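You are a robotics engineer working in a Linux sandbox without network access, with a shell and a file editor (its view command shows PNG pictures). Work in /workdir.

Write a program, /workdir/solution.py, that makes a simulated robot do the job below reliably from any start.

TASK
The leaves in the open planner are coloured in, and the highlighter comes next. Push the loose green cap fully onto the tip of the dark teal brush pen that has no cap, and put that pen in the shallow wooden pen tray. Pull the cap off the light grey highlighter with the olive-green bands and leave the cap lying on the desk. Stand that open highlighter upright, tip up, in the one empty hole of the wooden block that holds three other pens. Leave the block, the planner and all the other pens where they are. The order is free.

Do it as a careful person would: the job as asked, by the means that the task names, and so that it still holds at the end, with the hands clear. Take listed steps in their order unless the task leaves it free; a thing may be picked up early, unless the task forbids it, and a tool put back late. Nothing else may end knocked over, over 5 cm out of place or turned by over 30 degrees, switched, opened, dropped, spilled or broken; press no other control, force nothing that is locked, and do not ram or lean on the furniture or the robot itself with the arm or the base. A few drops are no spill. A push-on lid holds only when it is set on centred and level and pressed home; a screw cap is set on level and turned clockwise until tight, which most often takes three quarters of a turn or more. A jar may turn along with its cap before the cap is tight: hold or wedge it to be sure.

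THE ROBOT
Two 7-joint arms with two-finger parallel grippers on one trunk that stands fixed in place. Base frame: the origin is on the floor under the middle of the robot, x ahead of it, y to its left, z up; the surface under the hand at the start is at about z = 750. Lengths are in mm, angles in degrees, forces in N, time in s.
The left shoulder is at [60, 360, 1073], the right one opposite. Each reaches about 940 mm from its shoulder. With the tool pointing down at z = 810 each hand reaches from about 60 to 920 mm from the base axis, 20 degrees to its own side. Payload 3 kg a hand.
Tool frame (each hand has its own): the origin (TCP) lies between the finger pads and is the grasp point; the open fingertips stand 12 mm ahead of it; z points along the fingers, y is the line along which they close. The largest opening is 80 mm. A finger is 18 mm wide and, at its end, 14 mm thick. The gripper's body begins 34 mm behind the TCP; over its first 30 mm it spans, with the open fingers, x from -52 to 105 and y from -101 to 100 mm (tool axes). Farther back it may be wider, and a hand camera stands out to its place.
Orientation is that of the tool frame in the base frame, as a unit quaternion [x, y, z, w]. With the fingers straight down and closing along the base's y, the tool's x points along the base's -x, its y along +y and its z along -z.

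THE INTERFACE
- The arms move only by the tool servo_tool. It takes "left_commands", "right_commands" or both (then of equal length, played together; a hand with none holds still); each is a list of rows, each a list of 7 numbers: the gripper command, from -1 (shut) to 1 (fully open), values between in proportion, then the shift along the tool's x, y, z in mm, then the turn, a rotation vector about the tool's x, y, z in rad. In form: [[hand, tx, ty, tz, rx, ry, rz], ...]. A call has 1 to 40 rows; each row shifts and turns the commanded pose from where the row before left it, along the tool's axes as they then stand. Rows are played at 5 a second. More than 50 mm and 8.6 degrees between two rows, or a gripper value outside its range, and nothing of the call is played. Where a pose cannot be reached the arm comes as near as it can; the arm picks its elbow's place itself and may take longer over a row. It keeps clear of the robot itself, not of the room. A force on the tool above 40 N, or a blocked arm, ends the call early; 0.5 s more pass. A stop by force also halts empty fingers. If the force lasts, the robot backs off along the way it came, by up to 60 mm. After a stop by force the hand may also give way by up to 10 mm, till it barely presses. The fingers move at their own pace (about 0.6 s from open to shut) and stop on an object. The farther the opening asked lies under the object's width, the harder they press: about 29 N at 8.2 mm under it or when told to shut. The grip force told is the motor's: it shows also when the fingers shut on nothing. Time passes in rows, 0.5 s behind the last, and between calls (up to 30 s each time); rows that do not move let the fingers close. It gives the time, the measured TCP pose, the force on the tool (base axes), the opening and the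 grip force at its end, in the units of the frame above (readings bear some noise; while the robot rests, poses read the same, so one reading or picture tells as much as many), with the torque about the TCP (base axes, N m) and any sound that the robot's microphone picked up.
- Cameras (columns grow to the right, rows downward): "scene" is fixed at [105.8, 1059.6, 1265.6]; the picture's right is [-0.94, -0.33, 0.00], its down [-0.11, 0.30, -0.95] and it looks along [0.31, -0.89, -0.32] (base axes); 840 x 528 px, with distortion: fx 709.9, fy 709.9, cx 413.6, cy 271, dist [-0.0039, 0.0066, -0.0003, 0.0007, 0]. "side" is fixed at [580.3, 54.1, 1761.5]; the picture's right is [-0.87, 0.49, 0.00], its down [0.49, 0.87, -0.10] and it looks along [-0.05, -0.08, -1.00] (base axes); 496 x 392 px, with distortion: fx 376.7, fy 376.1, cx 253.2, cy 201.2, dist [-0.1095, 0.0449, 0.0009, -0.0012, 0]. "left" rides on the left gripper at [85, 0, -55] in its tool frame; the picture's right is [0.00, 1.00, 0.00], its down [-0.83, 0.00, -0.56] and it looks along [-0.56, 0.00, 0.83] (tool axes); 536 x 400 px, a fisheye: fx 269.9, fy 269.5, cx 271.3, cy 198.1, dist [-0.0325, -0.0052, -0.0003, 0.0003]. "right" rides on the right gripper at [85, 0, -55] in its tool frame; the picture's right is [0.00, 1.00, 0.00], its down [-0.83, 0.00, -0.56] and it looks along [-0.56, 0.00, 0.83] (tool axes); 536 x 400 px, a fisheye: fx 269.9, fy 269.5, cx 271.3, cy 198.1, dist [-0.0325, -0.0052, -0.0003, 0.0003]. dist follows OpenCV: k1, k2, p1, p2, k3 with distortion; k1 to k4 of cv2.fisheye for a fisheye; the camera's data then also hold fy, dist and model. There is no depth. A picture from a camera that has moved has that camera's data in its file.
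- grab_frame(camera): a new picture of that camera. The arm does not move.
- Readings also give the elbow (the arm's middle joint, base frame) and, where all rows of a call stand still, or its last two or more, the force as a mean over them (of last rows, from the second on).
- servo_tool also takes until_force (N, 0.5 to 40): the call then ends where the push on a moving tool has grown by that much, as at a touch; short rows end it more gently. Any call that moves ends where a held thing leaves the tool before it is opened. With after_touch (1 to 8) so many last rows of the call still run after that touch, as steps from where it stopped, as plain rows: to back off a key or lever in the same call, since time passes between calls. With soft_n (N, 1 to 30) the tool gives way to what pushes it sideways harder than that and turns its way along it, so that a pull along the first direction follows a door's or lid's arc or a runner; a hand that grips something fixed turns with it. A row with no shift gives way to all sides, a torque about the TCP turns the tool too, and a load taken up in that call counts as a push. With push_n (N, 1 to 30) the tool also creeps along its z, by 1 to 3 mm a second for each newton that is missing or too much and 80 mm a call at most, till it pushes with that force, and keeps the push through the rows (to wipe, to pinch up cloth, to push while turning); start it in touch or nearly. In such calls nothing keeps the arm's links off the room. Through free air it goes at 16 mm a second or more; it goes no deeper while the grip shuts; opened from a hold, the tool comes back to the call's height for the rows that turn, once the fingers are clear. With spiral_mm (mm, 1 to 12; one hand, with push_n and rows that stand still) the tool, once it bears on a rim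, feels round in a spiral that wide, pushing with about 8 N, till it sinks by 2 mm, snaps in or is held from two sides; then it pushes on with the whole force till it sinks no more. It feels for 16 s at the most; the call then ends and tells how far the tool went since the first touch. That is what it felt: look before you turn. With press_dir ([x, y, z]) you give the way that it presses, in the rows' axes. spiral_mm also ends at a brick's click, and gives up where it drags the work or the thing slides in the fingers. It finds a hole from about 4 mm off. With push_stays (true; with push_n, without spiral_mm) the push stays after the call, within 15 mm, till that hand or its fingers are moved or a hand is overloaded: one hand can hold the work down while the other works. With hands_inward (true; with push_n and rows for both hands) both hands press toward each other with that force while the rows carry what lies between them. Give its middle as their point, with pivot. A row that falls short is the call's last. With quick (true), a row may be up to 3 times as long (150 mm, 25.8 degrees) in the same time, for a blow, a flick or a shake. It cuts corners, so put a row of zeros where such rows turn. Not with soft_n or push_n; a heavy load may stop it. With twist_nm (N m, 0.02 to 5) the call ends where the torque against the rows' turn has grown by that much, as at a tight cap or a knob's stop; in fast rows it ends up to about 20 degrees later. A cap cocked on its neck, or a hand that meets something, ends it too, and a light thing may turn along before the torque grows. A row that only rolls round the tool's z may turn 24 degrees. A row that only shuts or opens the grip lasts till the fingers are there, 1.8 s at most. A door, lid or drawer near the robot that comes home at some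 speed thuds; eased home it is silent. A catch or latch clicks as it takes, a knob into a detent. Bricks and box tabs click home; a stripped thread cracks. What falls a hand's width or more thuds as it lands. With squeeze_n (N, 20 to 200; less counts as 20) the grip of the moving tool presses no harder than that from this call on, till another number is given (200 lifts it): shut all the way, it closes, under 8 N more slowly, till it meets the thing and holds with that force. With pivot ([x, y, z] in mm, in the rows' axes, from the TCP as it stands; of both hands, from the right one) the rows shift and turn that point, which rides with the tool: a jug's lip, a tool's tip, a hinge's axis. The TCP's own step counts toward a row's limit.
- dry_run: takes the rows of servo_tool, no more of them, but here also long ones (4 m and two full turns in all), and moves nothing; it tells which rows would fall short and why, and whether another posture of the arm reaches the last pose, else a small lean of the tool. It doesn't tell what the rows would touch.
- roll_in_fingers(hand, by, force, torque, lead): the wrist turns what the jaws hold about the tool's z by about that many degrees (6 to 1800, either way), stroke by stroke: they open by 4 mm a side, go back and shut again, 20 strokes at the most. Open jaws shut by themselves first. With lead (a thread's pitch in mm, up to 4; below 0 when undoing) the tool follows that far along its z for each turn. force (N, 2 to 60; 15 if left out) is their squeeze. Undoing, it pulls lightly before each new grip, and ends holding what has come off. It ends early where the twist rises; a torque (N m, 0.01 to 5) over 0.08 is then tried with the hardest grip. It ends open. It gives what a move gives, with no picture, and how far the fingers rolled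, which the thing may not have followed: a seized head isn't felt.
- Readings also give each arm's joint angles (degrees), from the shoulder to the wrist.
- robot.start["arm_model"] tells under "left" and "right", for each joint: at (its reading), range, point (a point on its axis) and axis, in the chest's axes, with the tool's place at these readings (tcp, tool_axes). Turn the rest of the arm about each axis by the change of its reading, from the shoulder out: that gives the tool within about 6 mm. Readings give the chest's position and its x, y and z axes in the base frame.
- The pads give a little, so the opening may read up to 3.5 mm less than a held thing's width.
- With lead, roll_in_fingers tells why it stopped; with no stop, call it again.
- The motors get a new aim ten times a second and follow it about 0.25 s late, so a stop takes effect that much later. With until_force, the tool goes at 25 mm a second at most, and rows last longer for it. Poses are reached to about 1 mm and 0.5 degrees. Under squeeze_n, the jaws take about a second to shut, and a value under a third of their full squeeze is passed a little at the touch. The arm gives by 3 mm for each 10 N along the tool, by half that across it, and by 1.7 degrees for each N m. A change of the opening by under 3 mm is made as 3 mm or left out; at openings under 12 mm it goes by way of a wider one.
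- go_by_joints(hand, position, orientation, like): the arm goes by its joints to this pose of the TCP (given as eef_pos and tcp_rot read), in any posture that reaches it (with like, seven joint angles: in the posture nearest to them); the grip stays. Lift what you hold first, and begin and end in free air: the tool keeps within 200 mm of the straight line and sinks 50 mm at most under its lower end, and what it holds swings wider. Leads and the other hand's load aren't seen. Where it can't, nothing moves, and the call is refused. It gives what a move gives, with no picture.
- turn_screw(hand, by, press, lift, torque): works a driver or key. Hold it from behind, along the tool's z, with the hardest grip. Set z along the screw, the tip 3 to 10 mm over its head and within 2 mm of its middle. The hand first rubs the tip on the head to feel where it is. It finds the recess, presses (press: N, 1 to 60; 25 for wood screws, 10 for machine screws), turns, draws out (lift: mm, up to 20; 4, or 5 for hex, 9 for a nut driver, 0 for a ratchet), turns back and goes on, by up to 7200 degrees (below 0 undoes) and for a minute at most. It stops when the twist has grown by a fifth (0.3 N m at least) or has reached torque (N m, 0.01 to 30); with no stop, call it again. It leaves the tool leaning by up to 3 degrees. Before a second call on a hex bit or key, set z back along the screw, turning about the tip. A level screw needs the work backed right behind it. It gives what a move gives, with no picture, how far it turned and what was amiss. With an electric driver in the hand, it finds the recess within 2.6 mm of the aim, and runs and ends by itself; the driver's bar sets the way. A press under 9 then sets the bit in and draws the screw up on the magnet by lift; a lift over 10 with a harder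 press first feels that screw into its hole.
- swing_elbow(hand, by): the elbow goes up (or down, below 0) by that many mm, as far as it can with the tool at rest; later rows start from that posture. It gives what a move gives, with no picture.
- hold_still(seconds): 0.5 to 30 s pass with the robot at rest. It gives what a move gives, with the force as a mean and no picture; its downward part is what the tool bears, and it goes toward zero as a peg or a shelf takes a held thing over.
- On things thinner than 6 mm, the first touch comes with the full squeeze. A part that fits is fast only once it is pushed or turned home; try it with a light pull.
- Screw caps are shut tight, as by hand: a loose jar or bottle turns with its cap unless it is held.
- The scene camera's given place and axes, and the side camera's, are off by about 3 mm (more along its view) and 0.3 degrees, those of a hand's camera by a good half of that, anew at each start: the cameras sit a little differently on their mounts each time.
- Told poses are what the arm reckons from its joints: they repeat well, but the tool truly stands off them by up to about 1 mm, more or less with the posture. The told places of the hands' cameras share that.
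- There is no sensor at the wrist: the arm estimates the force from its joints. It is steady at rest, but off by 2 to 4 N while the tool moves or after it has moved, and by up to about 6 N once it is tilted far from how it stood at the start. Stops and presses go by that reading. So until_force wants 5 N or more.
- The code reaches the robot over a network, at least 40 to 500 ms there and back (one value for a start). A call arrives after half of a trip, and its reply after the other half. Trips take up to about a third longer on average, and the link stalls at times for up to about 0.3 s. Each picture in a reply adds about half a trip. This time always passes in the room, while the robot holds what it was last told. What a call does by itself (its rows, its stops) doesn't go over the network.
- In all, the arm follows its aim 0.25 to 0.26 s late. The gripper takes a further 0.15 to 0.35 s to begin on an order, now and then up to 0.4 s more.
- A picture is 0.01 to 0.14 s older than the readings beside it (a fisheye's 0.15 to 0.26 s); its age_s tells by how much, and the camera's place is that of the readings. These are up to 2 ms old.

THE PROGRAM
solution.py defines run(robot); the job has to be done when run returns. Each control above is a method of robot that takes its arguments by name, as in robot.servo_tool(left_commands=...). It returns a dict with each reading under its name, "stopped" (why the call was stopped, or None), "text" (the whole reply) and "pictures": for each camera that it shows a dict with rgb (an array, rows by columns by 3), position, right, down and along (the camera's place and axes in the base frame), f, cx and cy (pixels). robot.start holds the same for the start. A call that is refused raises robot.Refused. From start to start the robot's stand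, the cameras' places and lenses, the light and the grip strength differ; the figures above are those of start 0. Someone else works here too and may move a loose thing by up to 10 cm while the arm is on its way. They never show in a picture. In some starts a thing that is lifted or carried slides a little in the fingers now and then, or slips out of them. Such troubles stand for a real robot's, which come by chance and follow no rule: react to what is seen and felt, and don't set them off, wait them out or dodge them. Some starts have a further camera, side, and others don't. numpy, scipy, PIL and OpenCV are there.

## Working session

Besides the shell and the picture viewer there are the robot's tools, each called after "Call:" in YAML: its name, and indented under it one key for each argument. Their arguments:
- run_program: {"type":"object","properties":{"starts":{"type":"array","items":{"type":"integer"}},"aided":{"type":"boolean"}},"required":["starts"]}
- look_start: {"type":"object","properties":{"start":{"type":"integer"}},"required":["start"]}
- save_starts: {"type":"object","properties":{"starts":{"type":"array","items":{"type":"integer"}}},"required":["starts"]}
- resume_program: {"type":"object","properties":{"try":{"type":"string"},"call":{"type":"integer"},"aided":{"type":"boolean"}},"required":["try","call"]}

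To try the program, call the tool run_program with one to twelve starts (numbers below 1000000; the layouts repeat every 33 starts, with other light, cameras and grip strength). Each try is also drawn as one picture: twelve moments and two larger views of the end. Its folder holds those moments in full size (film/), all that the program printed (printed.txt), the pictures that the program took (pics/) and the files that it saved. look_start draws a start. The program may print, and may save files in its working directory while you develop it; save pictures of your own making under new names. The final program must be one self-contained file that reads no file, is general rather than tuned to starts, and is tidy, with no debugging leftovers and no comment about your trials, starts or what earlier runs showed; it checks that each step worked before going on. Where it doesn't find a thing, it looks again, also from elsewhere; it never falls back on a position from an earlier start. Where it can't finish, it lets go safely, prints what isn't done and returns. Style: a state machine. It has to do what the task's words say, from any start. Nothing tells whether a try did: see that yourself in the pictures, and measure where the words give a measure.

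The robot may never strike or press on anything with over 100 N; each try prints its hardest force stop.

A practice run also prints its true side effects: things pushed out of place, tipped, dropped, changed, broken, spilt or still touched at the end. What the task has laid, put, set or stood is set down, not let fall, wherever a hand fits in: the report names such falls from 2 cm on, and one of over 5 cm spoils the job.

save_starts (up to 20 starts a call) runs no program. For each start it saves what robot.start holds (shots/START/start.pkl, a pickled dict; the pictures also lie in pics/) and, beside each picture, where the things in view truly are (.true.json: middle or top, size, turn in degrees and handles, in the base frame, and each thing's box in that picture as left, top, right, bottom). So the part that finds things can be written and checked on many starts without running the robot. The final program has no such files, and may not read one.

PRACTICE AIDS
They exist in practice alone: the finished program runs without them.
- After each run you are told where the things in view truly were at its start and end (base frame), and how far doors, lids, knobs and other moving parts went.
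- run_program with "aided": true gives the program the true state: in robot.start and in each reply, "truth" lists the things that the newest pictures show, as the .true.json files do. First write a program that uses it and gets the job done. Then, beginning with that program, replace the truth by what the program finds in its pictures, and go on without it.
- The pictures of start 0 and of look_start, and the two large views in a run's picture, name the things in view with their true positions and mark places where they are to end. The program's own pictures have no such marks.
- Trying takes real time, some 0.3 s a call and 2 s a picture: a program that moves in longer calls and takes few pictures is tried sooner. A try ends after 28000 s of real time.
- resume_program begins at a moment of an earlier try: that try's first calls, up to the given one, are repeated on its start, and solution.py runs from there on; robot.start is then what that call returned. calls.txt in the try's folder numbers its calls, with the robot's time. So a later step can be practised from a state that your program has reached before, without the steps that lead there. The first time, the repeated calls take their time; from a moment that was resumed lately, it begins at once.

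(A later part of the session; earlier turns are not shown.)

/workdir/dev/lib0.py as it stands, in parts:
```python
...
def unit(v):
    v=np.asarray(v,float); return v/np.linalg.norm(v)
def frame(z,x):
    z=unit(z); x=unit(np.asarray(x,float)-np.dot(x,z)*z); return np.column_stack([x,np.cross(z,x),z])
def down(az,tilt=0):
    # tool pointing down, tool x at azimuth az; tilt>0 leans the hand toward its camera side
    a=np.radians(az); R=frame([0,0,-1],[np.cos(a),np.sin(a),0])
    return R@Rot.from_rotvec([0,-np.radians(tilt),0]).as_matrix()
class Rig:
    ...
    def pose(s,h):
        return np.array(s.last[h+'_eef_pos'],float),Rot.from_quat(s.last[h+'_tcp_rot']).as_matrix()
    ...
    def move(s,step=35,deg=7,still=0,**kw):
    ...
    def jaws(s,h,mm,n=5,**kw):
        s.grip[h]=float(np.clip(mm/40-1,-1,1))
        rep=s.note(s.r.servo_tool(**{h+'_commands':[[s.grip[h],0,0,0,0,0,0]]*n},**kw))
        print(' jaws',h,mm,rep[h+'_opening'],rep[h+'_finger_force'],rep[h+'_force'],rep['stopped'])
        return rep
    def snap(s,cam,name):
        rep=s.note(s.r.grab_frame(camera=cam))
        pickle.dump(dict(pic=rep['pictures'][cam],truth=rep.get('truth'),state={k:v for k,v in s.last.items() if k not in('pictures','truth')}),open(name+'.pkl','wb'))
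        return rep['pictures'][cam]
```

Call:
run_program:
  starts: [0]
  aided: true

```text
start 0: the program ran to its end; ended at 43 s after 26 calls; force stops 0; side effects: none; picture: runs/003_start0/film.png
truly, at the start (base frame, mm): sage brush pen middle [818.0, -104.0, 767.0], turned 13.0 degrees; pen tray top [500.0, -150.0, 755.0], turned -90.0 degrees; olive highlighter middle [468.0, 100.0, 756.0], turned -90.0 degrees; marker stand's hole top [570.0, 256.0, 754.0], turned 90.0 degrees; blush highlighter cap middle [571.0, 230.0, 872.0], turned -180.0 degrees; sepia fineliner cap middle [571.0, 204.0, 872.0], turned -180.0 degrees; black fineliner cap middle [571.0, 178.0, 872.0], turned -180.0 degrees; mist pen cap middle [572.0, -147.0, 761.0], turned -90.0 degrees; brick pen cap middle [570.0, -167.0, 761.0], turned -90.0 degrees; cocoa pen cap middle [571.0, -126.0, 761.0], turned -90.0 degrees; sky pen cap middle [570.0, -106.0, 761.0], turned -90.0 degrees; plum pen cap middle [572.0, -85.0, 761.0], turned -90.0 degrees; mist brush pen middle [497.0, -147.0, 760.0], turned -90.0 degrees; coral pen cap middle [571.0, -65.0, 761.0], turned -90.0 degrees; cocoa brush pen middle [496.0, -126.0, 760.0], turned -90.0 degrees; brick brush pen middle [495.0, -167.0, 760.0], turned -90.0 degrees
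truly, at the end (base frame, mm): sage brush pen middle [818.0, -104.0, 767.0], turned 13.0 degrees; pen tray top [500.0, -150.0, 755.0], turned -90.0 degrees; olive highlighter middle [468.0, 100.0, 756.0], turned -90.0 degrees; marker stand's hole top [570.0, 256.0, 754.0], turned 90.0 degrees; black fineliner cap middle [571.0, 178.0, 872.0], turned -180.0 degrees; sage pen cap middle [720.0, 49.0, 767.0], turned 151.0 degrees; sepia fineliner cap middle [571.0, 204.0, 872.0], turned -180.0 degrees; left calendar page middle [777.0, 116.0, 762.0], its own corners [[659.0, 146.0, 764.0], [703.0, 16.0, 759.0], [897.0, 85.0, 759.0], [849.0, 214.0, 764.0]], 100% lying open; binder clip lever middle [751.0, 181.0, 765.0], turned to 32.9 degrees (shut 0.0, open 67.0); planner cover middle [776.0, 118.0, 757.0], turned to 177.9 degrees (shut 0.0, open 180.0); blush highlighter cap middle [571.0, 230.0, 872.0], turned -180.0 degrees; wire binder clip middle [748.0, 192.0, 752.0], turned 107.0 degrees; black fineliner middle [570.0, 178.0, 816.0], turned -180.0 degrees; sepia fineliner middle [570.0, 204.0, 816.0], turned -180.0 degrees; bookmark ribbon middle [669.0, 11.0, 751.0], its own corners [[702.0, 16.0, 756.0], [700.0, 25.0, 756.0], [636.0, 6.0, 750.0], [639.0, -2.0, 750.0]], 100% lying open; blush highlighter middle [570.0, 230.0, 816.0], turned -180.0 degrees
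truly, parts that move: binder clip lever turns from 0 (shut) to 68 (open) degrees: 31.4 at the start, 31.4 to 31.4 on the way, 31.4 at the end; planner cover turns from 0 (shut) to 180 (open) degrees: 177.9 at the start, 177.9 to 177.9 on the way, 177.9 at the end; binder clip lever turns from 0 (shut) to 67 (open) degrees: 32.9 at the start, 32.9 to 32.9 on the way, 32.9 at the end; binder clip lever turns from 0 (shut) to 67 (open) degrees: 32.9 at the start, 32.9 to 32.9 on the way, 32.9 at the end; binder clip lever turns from 0 (shut) to 68 (open) degrees: 31.4 at the start, 31.4 to 31.4 on the way, 31.4 at the end
 z of: [230.0, -100.0]
right joints allow a turn about the tool's z of: [200.0, -150.0]
chest position: [-0.3, -0.1, 1073.0]
chest axes: [[1.0, 0.0, 0.0002], [0.0, 1.0, 0.0], [-0.0002, 0.0, 1.0]]
dict_keys(['stopped', 'text', 'time_s', 'left_eef_pos', 'left_tcp_rot', 'left_force', 'left_moment', 'left_opening', 'left_finger_force', 'left_joint angles', 'left_elbow', 'right_eef_pos', 'right_tcp_rot', 'right_force', 'right_moment', 'right_opening', 'right_finger_force', 'right_joint angles', 'right_elbow', "left joints allow a turn about the tool's z of", "right joints allow a turn about the tool's z of", 'chest position', 'chest axes', 'truth', 'pictures']) dict_keys([])
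taken dict_keys(['stopped', 'text', 'taken', 'truth', 'pictures'])
 move right [800 -40 810] err [-1.3  0.1 -0.4] 0.0 F [-0.1, 1.3, 1.0] open 80.0 q [20.9, 80.0, 9.0, 26.8, -9.2, 73.5, -64.8]
 move right [ 800 -110  810] err [1.5 0.7 0.7] 0.11 F [0.9, 2.9, 1.4] open 80.0 q [15.9, 64.2, 5.0, 55.8, -5.0, 60.1, -69.4]
 move right [ 600 -250  950] err [-0.4  0.2 -0.6] 0.34 F [0.6, 2.0, 0.7] open 80.0 q [22.7, 9.7, -11.3, 125.8, 2.8, 44.6, 9.9]
 move right [ 540 -230  850] err [-0.4 -0.7  0.2] 0.16 F [0.7, 0.9, 0.7] open 80.0 q [24.3, 14.4, -8.7, 138.1, 4.6, 27.8, 11.9]
 move right [ 500 -330 1000] err [ 0.5 -0.6  0.4] 0.36 F [0.5, 1.2, 1.3] open 80.0 q [21.1, -13.1, -17.1, 143.8, -5.2, 49.1, 7.8]
 move left [600 256 950] err [ 0.5  0.4 -0.2] 0.16 F [0.0, 0.2, 0.7] open 80.0 q [3.2, 9.6, 7.7, 125.6, -1.8, 45.0, 12.0]
 move left [480 100 950] err [ 0.6 -0.7 -0.2] 0.16 F [1.0, -0.1, -0.3] open 80.0 q [14.5, 1.1, 17.3, 137.0, -0.7, 41.9, 32.4]
 move left [480 100 800] err [ 0.2 -0.3  0.2] 0.11 F [0.2, -0.7, 0.4] open 80.0 q [17.9, 22.2, 12.1, 137.4, -12.5, 21.4, 40.7]
 move left [480 100 950] err [-1.2  1.   0.6] 0.0 F [0.6, -0.8, -0.6] open 80.0 q [14.2, 0.7, 17.6, 137.4, -0.3, 41.9, 32.0]
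 move left [720  49 950] err [ 0.7  0.9 -1.4] 0.15 F [-0.4, 0.3, 0.4] open 80.0 q [13.8, 40.5, 15.5, 78.5, -11.3, 62.6, 1.0]
 move left [700  13 800] err [ 0.7 -0.2  1.4] 0.14 F [0.2, -0.5, -0.4] open 80.0 q [8.4, 56.1, 26.8, 78.8, -28.3, 51.7, -76.3]
 move left [750  30 800] err [ 0.3 -0.2 -0.1] 0.52 F [0.5, -1.2, 0.6] open 80.0 q [18.6, 60.5, 10.8, 65.0, -11.3, 55.2, 0.9]
 move left [755 110 800] err [0.  0.2 0.4] 0.23 F [0.9, -1.3, 0.8] open 80.0 q [21.3, 53.9, -2.0, 76.4, 2.1, 49.6, 68.6]
 move left [720 110 950] err [ 0. -1.  0.] 0.66 F [0.6, -1.8, 0.0] open 80.0 q [15.2, 34.8, 7.2, 86.6, -5.2, 59.0, 23.3]
```

```bash
cd /workdir; ls runs/003_start0 runs/003_start0/*/ | head -80; cat runs/003_start0/calls.txt | cut -c1-200 | head -8; cat > dev/mos.py <<'E'
import sys,pickle,cv2,numpy as np
# mos.py out cols scale files...
out,cols,sc=sys.argv[1],int(sys.argv[2]),float(sys.argv[3])
ims=[]
for f in sys.argv[4:]:
    crop=None
    if ':' in f: f,c=f.split(':'); crop=list(map(int,c.split(',')))
    im=pickle.load(open(f,'rb'))['pic']['rgb'][:,:,::-1].copy() if f.endswith('pkl') else cv2.imread(f)
    if crop: im=im[crop[1]:crop[3],crop[0]:crop[2]]
    im=cv2.resize(im,None,fx=sc,fy=sc,interpolation=cv2.INTER_CUBIC if sc>1 else cv2.INTER_AREA)
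    cv2.putText(im,f.split('/')[-1][:-4],(5,18),0,0.55,(0,0,255),2); ims.append(im)
H=max(i.shape[0] for i in ims);W=max(i.shape[1] for i in ims)
rows=(len(ims)+cols-1)//cols
S=np.zeros((rows*H,cols*W,3),np.uint8)
for k,im in enumerate(ims):
    r,c=divmod(k,cols);S[r*H:r*H+im.shape[0],c*W:c*W+im.shape[1]]=im
cv2.imwrite(f'view/{out}.png',S)
E
R=runs/003_start0; python3 dev/mos.py m 3 1.0 $R/pen_hi.pkl $R/pen_lo.pkl $R/pen_lo2.pkl $R/tray.pkl $R/block.pkl $R/hl.pkl $R/cap.pkl $R/cap2.pkl $R/cap3.pkl
```

```text
runs/003_start0:
block.pkl
calls.txt
cap.pkl
cap2.pkl
cap3.pkl
film
film.png
hl.pkl
hl_scene.pkl
pen_hi.pkl
pen_lo.pkl
pen_lo2.pkl
pics
printed.txt
solution.py
tray.pkl

runs/003_start0/film/:
00_0s.png
01_6s.png
02_6s.png
03_12s.png
04_18s.png
05_18s.png
06_24s.png
07_24s.png
08_32s.png
09_40s.png
10_40s.png
11_43s.png

runs/003_start0/pics/:
000_left.json
000_left.png
000_right.json
000_right.png
000_scene.json
000_scene.png
000_side.json
000_side.png
002_right.json
002_right.png
003_right.json
003_right.png
006_right.json
006_right.png
008_right.json
008_right.png
012_right.json
012_right.png
016_left.json
016_left.png
019_left.json
019_left.png
020_scene.json
020_scene.png
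025_left.json
025_left.png
027_left.json
027_left.png
030_left.json
030_left.png
1 3.3 s servo_tool
2 3.7 s grab_frame
3 4.2 s grab_frame
4 6.3 s servo_tool
5 6.6 s grab_frame
6 8.2 s servo_tool
7 8.6 s grab_frame
8 12.2 s servo_tool
```

View /workdir/view/m.png

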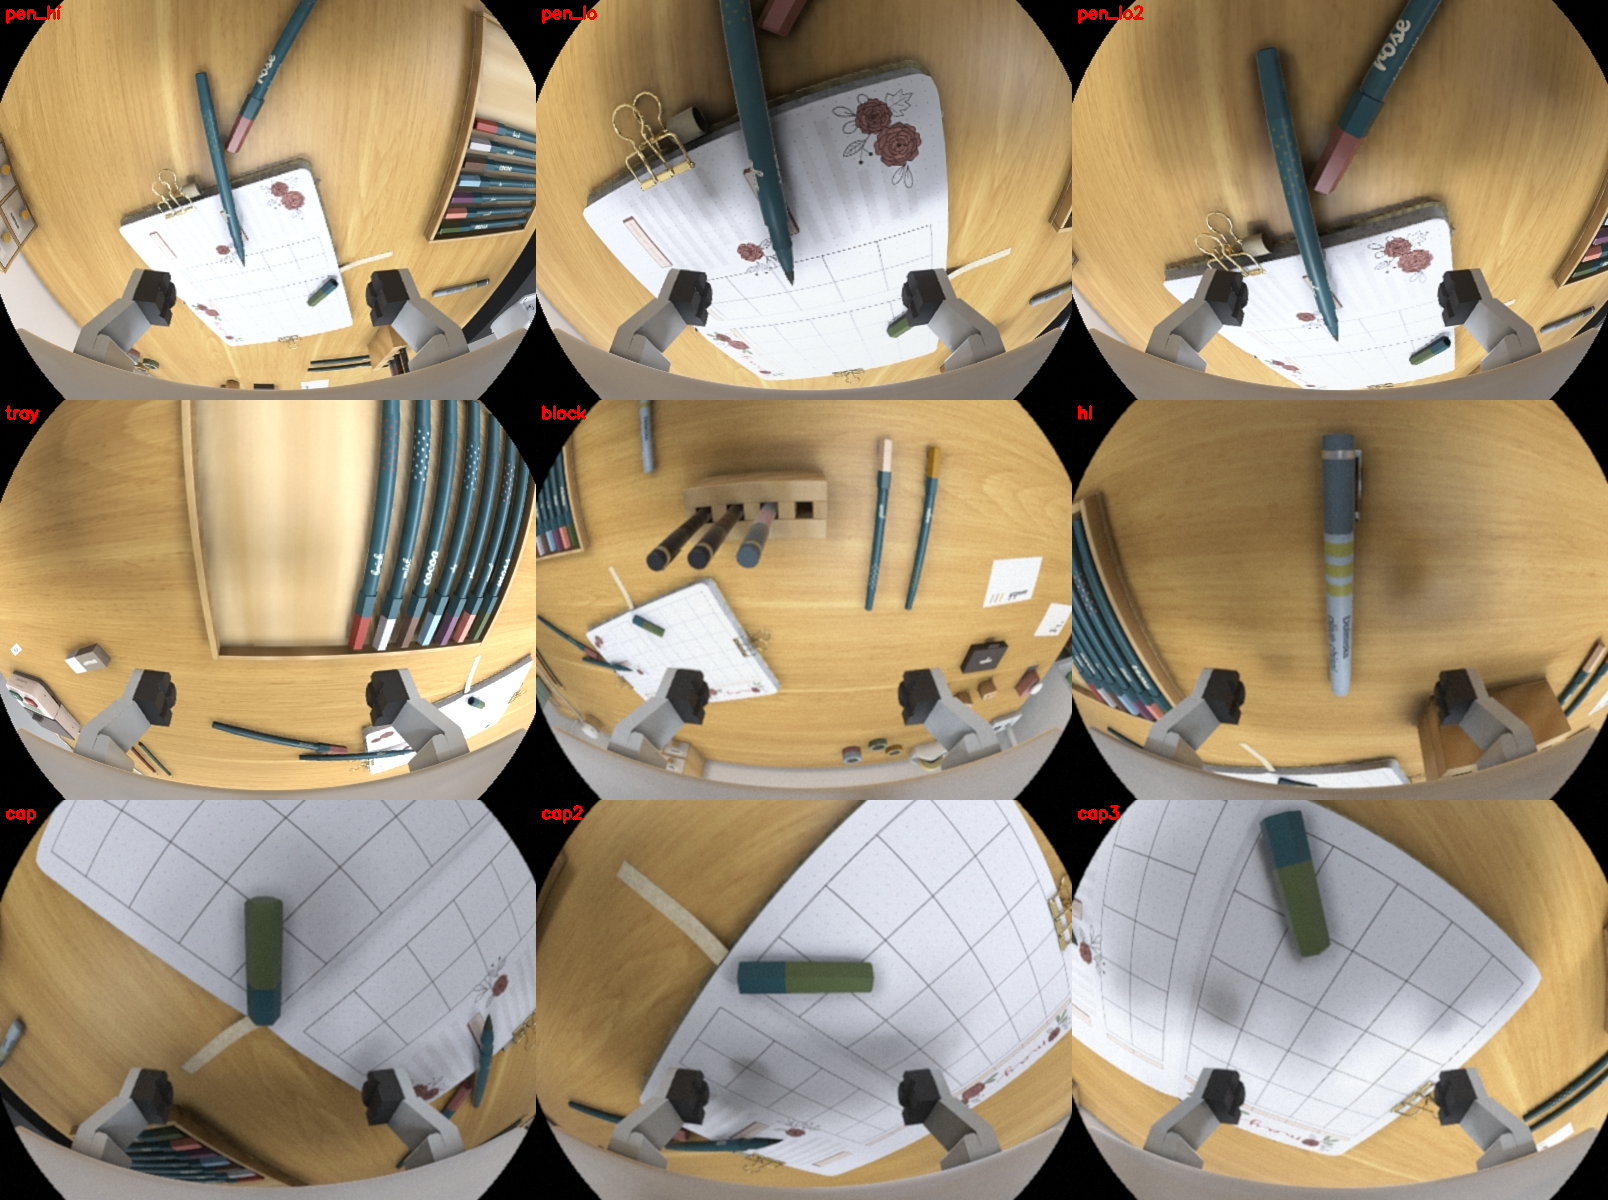

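```bash
cd /workdir; R=runs/003_start0; python3 dev/mos.py m 3 3.5 $R/pen_lo.pkl:170,140,320,300 $R/pen_lo2.pkl:300,290,450,400 $R/hl_scene.pkl:290,230,460,400 ; cat > dev/camcheck.py <<'E'
import pickle,numpy as np
from scipy.spatial.transform import Rotation as Rot
for i in range(12):
    d=pickle.load(open(f'shots/{i}/start.pkl','rb'))
    s=''
    for h in('left','right'):
        p=d['pictures'][h];R=Rot.from_quat(d[h+'_tcp_rot']).as_matrix()
        C=R.T@np.column_stack([p['right'],p['down'],p['along']])
        N=np.column_stack([[0,1,0],[-.8267,0,-.5627],[-.5627,0,.8267]])
        s+=f"{np.round(R.T@(p['position']-np.array(d[h+'_eef_pos'])),1)} {np.round(np.degrees(Rot.from_matrix(N.T@C).as_rotvec()),2)}   "
    print(i,s)
E
python3 dev/camcheck.py; python3 - <<'E'
import pickle,cv2,numpy as np
ims=[]
for i in range(8):
    d=pickle.load(open(f'/workdir/shots/{i}/start.pkl','rb'))
    ims.append(d['pictures']['left']['rgb'][250:400,60:480,::-1])
S=np.vstack([np.hstack(ims[0:4]),np.hstack(ims[4:8])])
cv2.imwrite('/workdir/view/f.png',S)
E
```

```text
0 [ 84.7  -0.9 -56. ] [-0.08  0.07  0.05]   [ 84.9   1.4 -54.3] [-0.13  0.11  0.02]   
1 [ 85.1   0.7 -55.7] [0.05 0.07 0.  ]   [ 85.5  -0.6 -54.5] [-0.    0.14 -0.03]   
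2 [ 84.5  -0.1 -55.8] [0.05 0.09 0.04]   [ 85.8   0.9 -54.3] [0.06 0.1  0.02]   
3 [ 84.8  -0.7 -55.8] [-0.03  0.01 -0.04]   [ 84.8   1.  -54.5] [ 0.04  0.02 -0.11]   
4 [ 85.4  -0.7 -55.8] [ 0.07  0.06 -0.  ]   [ 84.8   0.1 -53.9] [ 0.09  0.08 -0.01]   
5 [ 86.1  -0.2 -56. ] [ 0.07 -0.06 -0.02]   [ 83.7  -0.2 -54.2] [ 0.07 -0.06  0.04]   
6 [ 84.6  -0.7 -55.9] [ 0.02 -0.02  0.05]   [ 85.3   1.6 -53.9] [-0.01 -0.03  0.06]   
7 [ 85.6  -0.2 -55.6] [ 0.03 -0.05  0.02]   [ 84.2  -0.1 -54.2] [ 0.01 -0.03  0.01]   
8 [ 85.7  -0.1 -55.9] [ 0.05 -0.01  0.01]   [ 84.2  -0.7 -54.7] [0.06 0.01 0.02]   
9 [ 86.    0.1 -55.7] [ 0.03 -0.05  0.04]   [ 84.5  -0.6 -54.3] [ 0.04 -0.05  0.07]   
10 [ 84.3   0.5 -55.6] [ 0.08 -0.04 -0.09]   [ 86.3   0.7 -54.2] [ 0.03 -0.01 -0.06]   
11 [ 84.3   0.6 -56.1] [0.11 0.14 0.02]   [ 86.5   0.3 -54.2] [0.09 0.13 0.03]   
```

View /workdir/view/m.png

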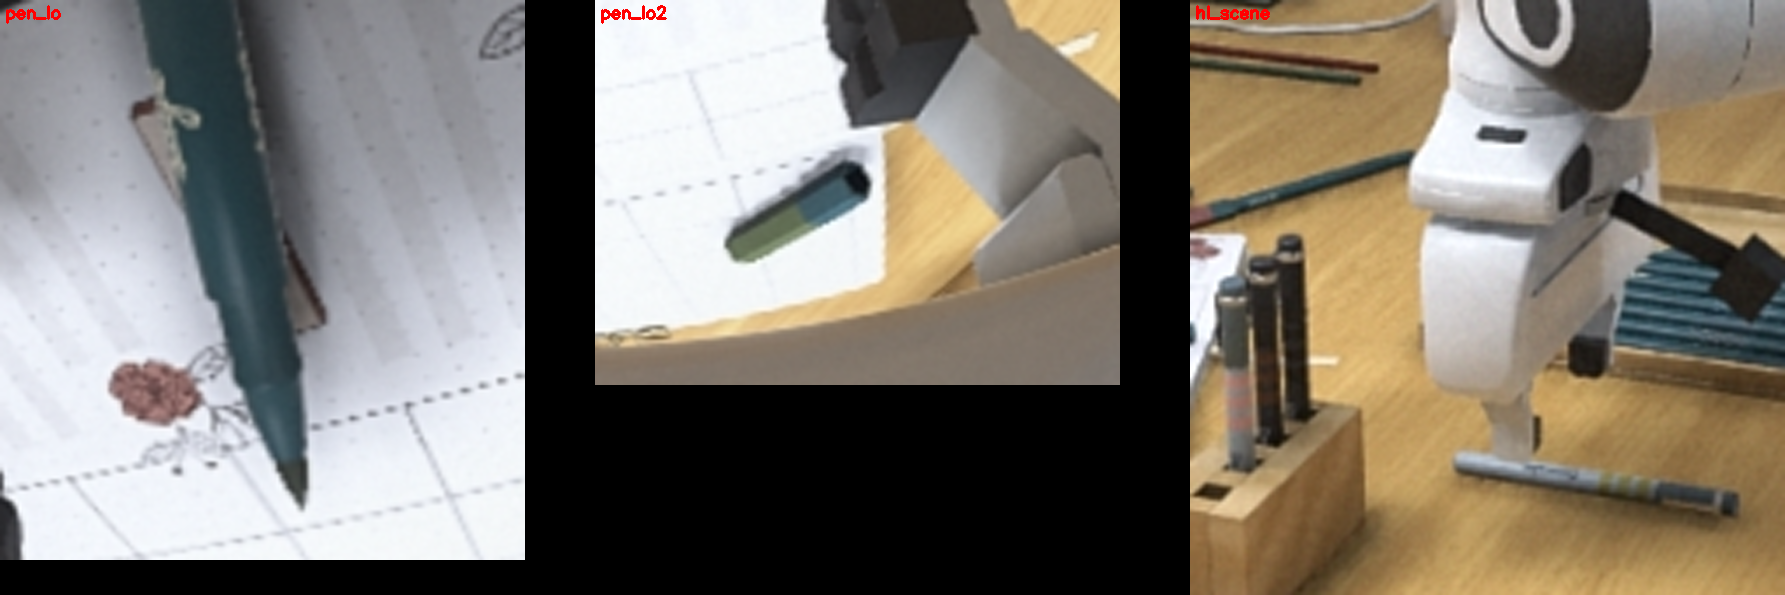

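View /workdir/view/f.png

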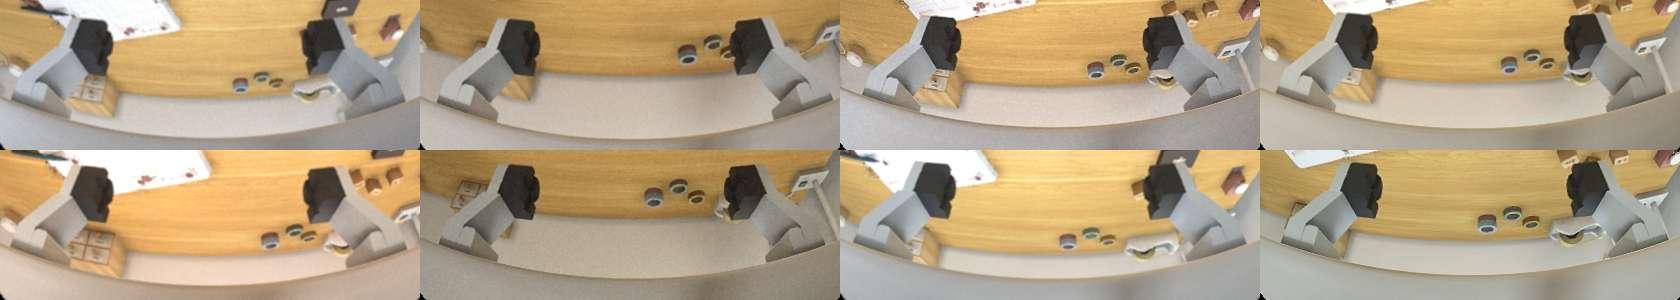

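```bash
cd /workdir; cat > dev/kin.py <<'E'
import numpy as np,pickle
from scipy.spatial.transform import Rotation as Rot
from lib0 import frame,down,unit
D=pickle.load(open('/workdir/shots/0/start.pkl','rb'))
CH=np.array([0,0,1073.])
def rod(a,t):
    K=np.array([[0,-a[2],a[1]],[a[2],0,-a[0]],[-a[1],a[0],0]]);return np.eye(3)+np.sin(t)*K+(1-np.cos(t))*K@K
class Arm:
    def __init__(s,h):
        m=D['arm_model'][h]; s.at=np.radians(m['at']); s.rng=np.radians(m['range']); s.pt=np.array(m['point'])+CH; s.ax=np.array([unit(a) for a in m['axis']]); s.tcp=np.array(m['tcp'])+CH; s.R0=np.array(m['tool_axes']).T
    def fk(s,q):
        R=np.eye(3);t=np.zeros(3);P=[];A=[]
        for i in range(7):
            p=R@s.pt[i]+t;a=R@s.ax[i];P.append(p);A.append(a)
            Q=rod(a,q[i]-s.at[i]);R=Q@R;t=Q@(t-p)+p
        return R@s.tcp+t,R@s.R0,np.array(P),np.array(A)
    def ik(s,p,R,q,it=60):
        q=q.copy();mid=s.rng.mean(1);half=np.ptp(s.rng,axis=1)/2
        for k in range(it):
            pp,RR,P,A=s.fk(q);e=np.r_[(p-pp)/300,Rot.from_matrix(R@RR.T).as_rotvec()]
            J=np.vstack([np.cross(A,pp-P).T/300,A.T]);Ji=J.T@np.linalg.inv(J@J.T+1e-3*np.eye(6))
            g=-((q-mid)/half)**7*0.3
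            dq=Ji@e+(np.eye(7)-Ji@J)@g*(k<it-4);q=np.clip(q+dq*min(1,.2/max(1e-9,abs(dq).max())),s.rng[:,0],s.rng[:,1])
        return q,np.linalg.norm(e[:3])*300,np.degrees(np.linalg.norm(e[3:]))
    def path(s,poses,q=None):
        q=s.at.copy() if q is None else q
        for p,R in poses:
            p0,R0,_,_=s.fk(q);rv=Rot.from_matrix(R0.T@R).as_rotvec()
            for f in np.linspace(0,1,13)[1:]:
                q,e,a=s.ik(p0+f*(np.array(p)-p0),R0@Rot.from_rotvec(f*rv).as_matrix(),q,10 if f<1 else 30)
        P=s.fk(q)[2]
        print('   q',np.round(np.degrees(q)),'err',round(e,1),round(a,1),'elbow',np.round(P[3]),'wrist',np.round(P[4]))
        return q
L,Rr=Arm('left'),Arm('right')
E
cd dev; python3 - <<'E'
from kin import *
def rolled(ax,roll):
    # tool x = ax ; z = down rolled about base-horizontal axis
    return ax
s,c=np.sin,np.cos
for J in([620,-80,900],):
  J=np.array(J,float)
  for r in(55,75,90):
    r=np.radians(r)
    print('roll',np.degrees(r))
    print(' left x=-X');L.path([(J,down(180)),(J,frame([0,-s(r),-c(r)],[-1,0,0]))])
    print(' left x=+X');L.path([(J,down(90)),(J,down(0)),(J,frame([0,-s(r),-c(r)],[1,0,0]))])
    print(' right x=-X');Rr.path([(J,down(180)),(J,frame([0,s(r),-c(r)],[-1,0,0]))])
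    print(' right x=+X');Rr.path([(J,down(270)),(J,down(0)),(J,frame([0,s(r),-c(r)],[1,0,0]))])
  print('vertical axis')
  print(' left x=up');L.path([(J,down(90)),(J,frame([0,-1,0],[0,0,1]))])
  print(' right x=up');Rr.path([(J,down(270)),(J,frame([0,1,0],[0,0,1]))])
print('insert')
for H in([570,256,835],[520,206,835],[520,256,835]):
  for az in(270,300,330):
    for t in (0,12):
      a=np.radians(az);tt=np.radians(t);print(H,az,t,end='');L.path([([500,200,950],down(110)),(np.array(H,float),frame([c(a)*c(tt),s(a)*c(tt),-s(tt)],[0,0,1]))])
E
```

```text
roll 55.0
 left x=-X
   q [-16.  54.  58. 107.  29.  17.  -9.] err 0.0 0.0 elbow [ 351.  372. 1221.] wrist [ 533.   81. 1031.]
 left x=+X
   q [ -26.   71.   67.  108.  -22.   15. -153.] err 0.0 0.0 elbow [ 371.  428. 1145.] wrist [541. 112. 986.]
 right x=-X
   q [-18.  32.  38. 117.  62.  39. -37.] err 0.0 0.0 elbow [ 288. -379. 1307.] wrist [ 550. -219. 1062.]
 right x=+X
   q [ -51.   72.   72.  121.  -24.   24. -161.] err 0.0 0.0 elbow [ 314. -552. 1146.] wrist [ 537. -266.  995.]
roll 75.0
 left x=-X
   q [-25.  70.  68. 106.  46.  19. -37.] err 0.0 0.0 elbow [ 370.  423. 1152.] wrist [ 550.  106. 1005.]
 left x=+X
   q [ -33.   90.   75.  109.  -11.   13. -178.] err 0.0 0.0 elbow [ 369.  464. 1051.] wrist [532. 121. 950.]
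 right x=-X
   q [-27.  41.  43. 115.  72.  51. -52.] err 0.0 0.0 elbow [ 311. -425. 1271.] wrist [ 566. -262. 1021.]
 right x=+X
   q [ -56.   88.   74.  121.  -11.   24. -182.] err 0.0 0.0 elbow [ 302. -579. 1062.] wrist [ 532. -279.  957.]
roll 90.0
 left x=-X
   q [-25.  71.  63. 102.  67.  35. -57.] err 0.0 0.0 elbow [ 373.  422. 1141.] wrist [572. 127. 974.]
 left x=+X
   q [ -35.   99.   80.  107.    6.   17. -202.] err 13.9 3.0 elbow [ 360.  472. 1009.] wrist [543. 131. 945.]
 right x=-X
   q [-31.  50.  44. 113.  75.  61. -59.] err 0.0 0.0 elbow [ 329. -455. 1232.] wrist [ 575. -287.  976.]
 right x=+X
   q [ -58.   98.   75.  118.    3.   29. -199.] err 0.0 0.0 elbow [ 291. -582. 1011.] wrist [ 537. -287.  929.]
vertical axis
 left x=up
   q [  -4.   93.   53.   50. -134.  -33. -127.] err 88.8 22.8 elbow [ 377.  315. 1007.] wrist [692. 145. 846.]
 right x=up
   q [-10.  40.  20. 112.  89.  76.  29.] err 0.0 0.0 elbow [ 325. -377. 1264.] wrist [ 577. -287.  977.]
insert
[570, 256, 835] 270 0   q [-10.  43.  -2. 116.  79.  95.  20.] err 0.0 0.0 elbow [ 332.  412. 1247.] wrist [540. 463. 918.]
[570, 256, 835] 270 12   q [ -7.  37.  -3. 120.  77.  84.  23.] err 0.0 0.0 elbow [ 312.  395. 1277.] wrist [536. 442. 957.]
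[570, 256, 835] 300 0   q [  78.   99.  -58.  140. -159.  128.   74.] err 0.0 0.0 elbow [195.  77. 981.] wrist [393. 393. 859.]
[570, 256, 835] 300 12   q [  72.   58.  -63.  163. -164.  107.   39.] err 212.9 57.9 elbow [ 221.  110. 1207.] wrist [303. 398. 953.]
[570, 256, 835] 330 0   q [  93.   84.  -55.  147. -152.   89.   67.] err 0.0 0.0 elbow [ 113.   38. 1056.] wrist [350. 289. 870.]
[570, 256, 835] 330 12   q [  66.   40.  -52.  153. -164.   82.   30.] err 99.5 30.1 elbow [ 216.  165. 1283.] wrist [362. 315. 951.]
[520, 206, 835] 270 0   q [ -7.  38.   0. 127.  83.  92.  15.] err 0.0 0.0 elbow [ 319.  393. 1269.] wrist [497. 413. 920.]
[520, 206, 835] 270 12   q [ -4.  32.  -0. 130.  82.  80.  18.] err 0.0 0.0 elbow [ 295.  377. 1299.] wrist [492. 391. 960.]
[520, 206, 835] 300 0   q [  91.   95.  -53.  148. -154.  123.   74.] err 0.0 0.0 elbow [123.  49. 997.] wrist [343. 343. 860.]
[520, 206, 835] 300 12   q [  81.   53.  -62.  167. -164.  104.   37.] err 190.1 52.2 elbow [ 177.  100. 1233.] wrist [283. 357. 955.]
[520, 206, 835] 330 0   q [ 104.   78.  -52.  152. -147.   83.   62.] err 0.0 0.0 elbow [  45.   34. 1089.] wrist [302. 242. 876.]
[520, 206, 835] 330 12   q [  77.   36.  -51.  157. -164.   80.   28.] err 67.7 20.8 elbow [ 175.  152. 1297.] wrist [327. 267. 954.]
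[520, 256, 835] 270 0   q [-10.  39.  -4. 125.  79.  96.  15.] err 0.0 0.0 elbow [ 319.  410. 1266.] wrist [497. 463. 920.]
[520, 256, 835] 270 12   q [ -7.  32.  -4. 129.  77.  84.  18.] err 0.0 0.0 elbow [ 296.  393. 1296.] wrist [492. 441. 960.]
[520, 256, 835] 300 0   q [  82.   97.  -53.  148. -155.  131.   74.] err 0.0 0.0 elbow [167.  65. 984.] wrist [343. 393. 859.]
[520, 256, 835] 300 12   q [  88.   99.  -59.  152. -164.  126.   75.] err 18.3 4.8 elbow [142.  57. 982.] wrist [347. 383. 901.]
[520, 256, 835] 330 0   q [  98.   82.  -50.  155. -147.   90.   66.] err 0.0 0.0 elbow [  77.   34. 1067.] wrist [300. 290. 871.]
[520, 256, 835] 330 12   q [  74.   40.  -55.  161. -164.   86.   31.] err 90.9 26.4 elbow [ 190.  148. 1285.] wrist [316. 314. 952.]
```

```bash
cd /workdir; cat >> dev/lib0.py <<'E'
def axis_of(t):
    a=np.radians(t['yaw']+90); e=np.radians(90-t['tilt']); return np.array([np.cos(a)*np.cos(e),np.sin(a)*np.cos(e),np.sin(e)])
def pick(g,h,p,R,opening,hover=60):
    z=R[:,2]
    g.grip[h]=opening/40-1
    g.move(**{h:(p-z*hover,R)})
    g.move(**{h:(p-z*14,R)},step=15)
    g.move(**{h:(p-z*14,R)})
    rep=g.move(**{h:(p+z*2,R)},step=2,until_force=5)
    pt,_=g.pose(h); print('touch at',pt,'thing z in tool',(p-pt)@z)
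    g.move(**{h:(pt-z*1.0,R)})
    g.jaws(h,0,n=6)
    p1,R1=g.pose(h)
    g.move(**{h:(p1+[0,0,30],R1)},step=10)
    return p1,R1
def show(g,*names):
    for n in names:
        t=g.truth.get(n); print('   TRUTH',n,t and (t.get('centre'),t.get('yaw'),t.get('tilt')))
E
cat > dev/ex2.py <<'E'
def run(robot):
    g=Rig(robot)
    a=axis_of(dict(yaw=13,tilt=82)); c=np.array([818.,-104,767])
    R=frame(np.cross(np.cross(a,[0,0,-1]),a),-a)
    g.move(right=([780,-130,900],down(270)))
    pp,Rp=pick(g,'right',c+a*15,R,22)
    print('pen centre in hand',Rp.T@(c-pp),Rp.T@a)
    g.snap('right','pen_held'); show(g,'sage brush pen','rose brush pen')
    g.move(right=([650,-250,980],down(270)))
    g.move(left=([680,100,1000],down(200)))
    m=-axis_of(dict(yaw=-29,tilt=90)); c=np.array([720.,49,767]); print(m)
    R=frame([0,0,-1],m)
    g.move(left=([720,49,900],R))
    pc,Rc=pick(g,'left',c-m*4,R,28)
    print('cap centre in hand',Rc.T@(c-pc),Rc.T@m)
    g.snap('left','cap_held'); show(g,'sage pen cap')
    g.move(left=([700,100,1000],R))
    g.move(left=([620,250,1000],down(180)))
    t=np.radians(15); zl=np.array([0,-np.cos(t),-np.sin(t)]); up=np.array([0,-np.sin(t),np.cos(t)])
    RL=frame(zl,up); RR=frame(-zl,up)
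    g.move(left=([620,250,1000],down(120)),right=([620,-250,1000],down(240)))
    g.move(left=([620,200,1000],RL),right=([620,-200,1050],RR))
    J=np.array([640,10,940.])
    g.move(left=(J,RL))
    g.snap('left','capL');g.snap('right','capR');show(g,'sage pen cap','sage brush pen')
    P=J+zl*15+up*(28+10+75)
    g.move(right=(P+zl*60,RR))
    for k in range(4): g.move(right=(P,RR),step=15)
    g.snap('left','preL');g.snap('right','preR');g.snap('scene','preS');show(g,'sage pen cap','sage brush pen')
    print(g.last['text'])
E
cat dev/lib0.py dev/ex2.py > solution.py
```

```text
(no output)
```

Call:
run_program:
  starts: [0]
  aided: true

```text
start 0: the program ran to its end; ended at 61 s after 35 calls; force stops 0; side effects: pen sage is still touched; pen sage/cap is still touched; picture: runs/004_start0/film.png
truly, at the start (base frame, mm): sage brush pen middle [818.0, -104.0, 767.0], turned 13.0 degrees; pen tray top [500.0, -150.0, 755.0], turned -90.0 degrees; olive highlighter middle [468.0, 100.0, 756.0], turned -90.0 degrees; marker stand's hole top [570.0, 256.0, 754.0], turned 90.0 degrees; blush highlighter cap middle [571.0, 230.0, 872.0], turned -180.0 degrees; sepia fineliner cap middle [571.0, 204.0, 872.0], turned -180.0 degrees; black fineliner cap middle [571.0, 178.0, 872.0], turned -180.0 degrees; mist pen cap middle [572.0, -147.0, 761.0], turned -90.0 degrees; brick pen cap middle [570.0, -167.0, 761.0], turned -90.0 degrees; cocoa pen cap middle [571.0, -126.0, 761.0], turned -90.0 degrees; sky pen cap middle [570.0, -106.0, 761.0], turned -90.0 degrees; plum pen cap middle [572.0, -85.0, 761.0], turned -90.0 degrees; mist brush pen middle [497.0, -147.0, 760.0], turned -90.0 degrees; coral pen cap middle [571.0,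 -65.0, 761.0], turned -90.0 degrees; cocoa brush pen middle [496.0, -126.0, 760.0], turned -90.0 degrees; brick brush pen middle [495.0, -167.0, 760.0], turned -90.0 degrees
truly, at the end (base frame, mm): sage brush pen middle [640.0, -29.0, 1061.0], turned 151.0 degrees; pen tray top [500.0, -150.0, 755.0], turned -90.0 degrees; olive highlighter middle [468.0, 100.0, 756.0], turned -90.0 degrees; marker stand's hole top [570.0, 256.0, 754.0], turned 90.0 degrees; sage pen cap middle [640.0, 0.0, 942.0], turned 179.0 degrees; bookmark ribbon middle [669.0, 11.0, 751.0], its own corners [[702.0, 16.0, 756.0], [700.0, 25.0, 756.0], [636.0, 6.0, 750.0], [639.0, -2.0, 750.0]], 100% lying open; black fineliner cap middle [571.0, 178.0, 872.0], turned -180.0 degrees; moss pen cap middle [570.0, -44.0, 761.0], turned -90.0 degrees; coral pen cap middle [571.0, -65.0, 761.0], turned -90.0 degrees; plum pen cap middle [572.0, -85.0, 761.0], turned -90.0 degrees; sepia fineliner cap middle [571.0, 204.0, 872.0], turned -180.0 degrees; sky pen cap middle [570.0, -106.0, 761.0], turned -90.0 degrees; black fineliner middle [570.0, 178.0, 816.0], turned -180.0 degrees; cocoa pen cap middle [571.0, -126.0, 761.0], turned -90.0 degrees; blush highlighter cap middle [571.0, 230.0, 872.0], turned -180.0 degrees; moss brush pen middle [495.0, -44.0, 760.0], turned -90.0 degrees
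truly, parts that move: binder clip lever turns from 0 (shut) to 68 (open) degrees: 31.4 at the start, 31.4 to 31.4 on the way, 31.4 at the end; planner cover turns from 0 (shut) to 180 (open) degrees: 177.9 at the start, 177.9 to 178 on the way, 177.9 at the end; binder clip lever turns from 0 (shut) to 67 (open) degrees: 32.2 at the start, 32.1 to 32.6 on the way, 32.4 at the end; binder clip lever turns from 0 (shut) to 67 (open) degrees: 34 at the start, 33 to 34.1 on the way, 33.1 at the end; binder clip lever turns from 0 (shut) to 68 (open) degrees: 31.4 at the start, 31.4 to 31.4 on the way, 31.4 at the end
11.8 q [20.2, 28.8, 2.5, 88.6, -1.5, 62.6, 84.0]
 move left [ 620  250 1000] err [-0.7 -0.5  0.6] 0.53 F [-0.2, -0.6, 0.0] open 11.8 q [5.4, 8.2, 6.0, 119.1, -1.3, 52.8, 12.4]
 move left [ 620  250 1000] err [ 0.2 -0.1 -0.3] 0.27 F [0.1, -1.4, 0.9] open 11.8 q [1.6, 8.5, 9.8, 118.8, -1.6, 53.0, -47.6]
 move right [ 620 -250 1000] err [ 0.  -0.1 -0.3] 0.43 F [0.5, 1.5, -0.7] open 9.0 q [-3.5, 8.6, 15.0, 118.9, -2.8, 52.9, -47.3]
 move left [ 620  200 1000] err [-0.2  0.7  0.1] 0.42 F [-0.8, -0.6, 0.6] open 11.8 q [-8.3, 19.3, 6.0, 118.5, 76.1, 79.4, 43.3]
 move right [ 620 -200 1050] err [-0.6 -0.2  0.8] 0.73 F [-2.1, -1.5, -2.5] open 9.0 q [-20.8, 26.5, 15.7, 117.7, 90.2, 100.2, 37.6]
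 move left [640.  10. 940.] err [-0.1 -0.5  0.9] 0.21 F [-1.2, 0.4, 0.1] open 11.8 q [4.9, 32.8, 15.1, 107.8, 88.1, 61.1, 41.9]
   TRUTH sage pen cap ([640.0, 0.0, 942.0], 179.0, 164)
   TRUTH sage brush pen ([619.0, -195.0, 1066.0], 150.0, 164)
 move right [ 640.   -91.7 1029.7] err [-0.1 -0.3 -0.3] 0.17 F [-2.8, -0.4, -3.5] open 9.0 q [-12.6, 32.7, 20.4, 111.9, 96.1, 90.4, 36.0]
 move right [ 640.   -33.7 1045.3] err [ 0.4 -0.1  0. ] 0.35 F [-2.9, -1.3, -2.4] open 9.0 q [-8.7, 32.5, 23.4, 110.1, 100.1, 85.2, 36.6]
 move right [ 640.   -33.7 1045.3] err [ 0.3 -0.3  0. ] 0.21 F [-2.6, -1.9, -2.6] open 9.0 q [-8.9, 32.7, 23.4, 110.1, 100.2, 85.5, 36.5]
 move right [ 640.   -33.7 1045.3] err [-1.1  0.4 -0.3] 0.21 F [-2.9, -1.3, -2.1] open 9.0 q [-8.9, 32.6, 23.5, 110.3, 100.3, 85.5, 36.4]
 move right [ 640.   -33.7 1045.3] err [ 0.3 -0.3 -0.3] 0.29 F [-2.9, -0.4, -3.1] open 9.0 q [-8.9, 32.7, 23.5, 110.1, 100.2, 85.5, 36.5]
   TRUTH sage pen cap ([640.0, 0.0, 942.0], 179.0, 164)
   TRUTH sage brush pen ([640.0, -29.0, 1061.0], 151.0, 165)
time_s: 59.3
left_eef_pos: [640.2, 9.8, 940.5]
left_tcp_rot: [-0.561, 0.562, -0.429, -0.431]
left_force: [0.1, 0.2, -0.5]
left_moment: [0.05, 0.11, 0.2]
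left_opening: 11.8
left_finger_force: 29.3
left_joint angles: [4.8, 32.9, 15.0, 107.8, 88.1, 61.2, 41.9]
left_elbow: [296.0, 318.9, 1295.0]
right_eef_pos: [640.3, -34.0, 1045.0]
right_tcp_rot: [-0.43, -0.429, -0.561, 0.563]
right_force: [-2.9, -0.4, -3.1]
right_moment: [0.37, 0.01, 0.06]
right_opening: 9.0
right_finger_force: 28.8
right_joint angles: [-8.9, 32.7, 23.5, 110.1, 100.2, 85.5, 36.5]
right_elbow: [297.0, -363.9, 1298.0]
right joints allow a turn about the tool's z of: [80.0, -240.0]
chest position: [-0.1, -0.1, 1073.0]
chest axes: [[1.0, 0.0, 0.0], [0.0, 1.0, 0.0], [0.0, 0.0, 1.0]]
```

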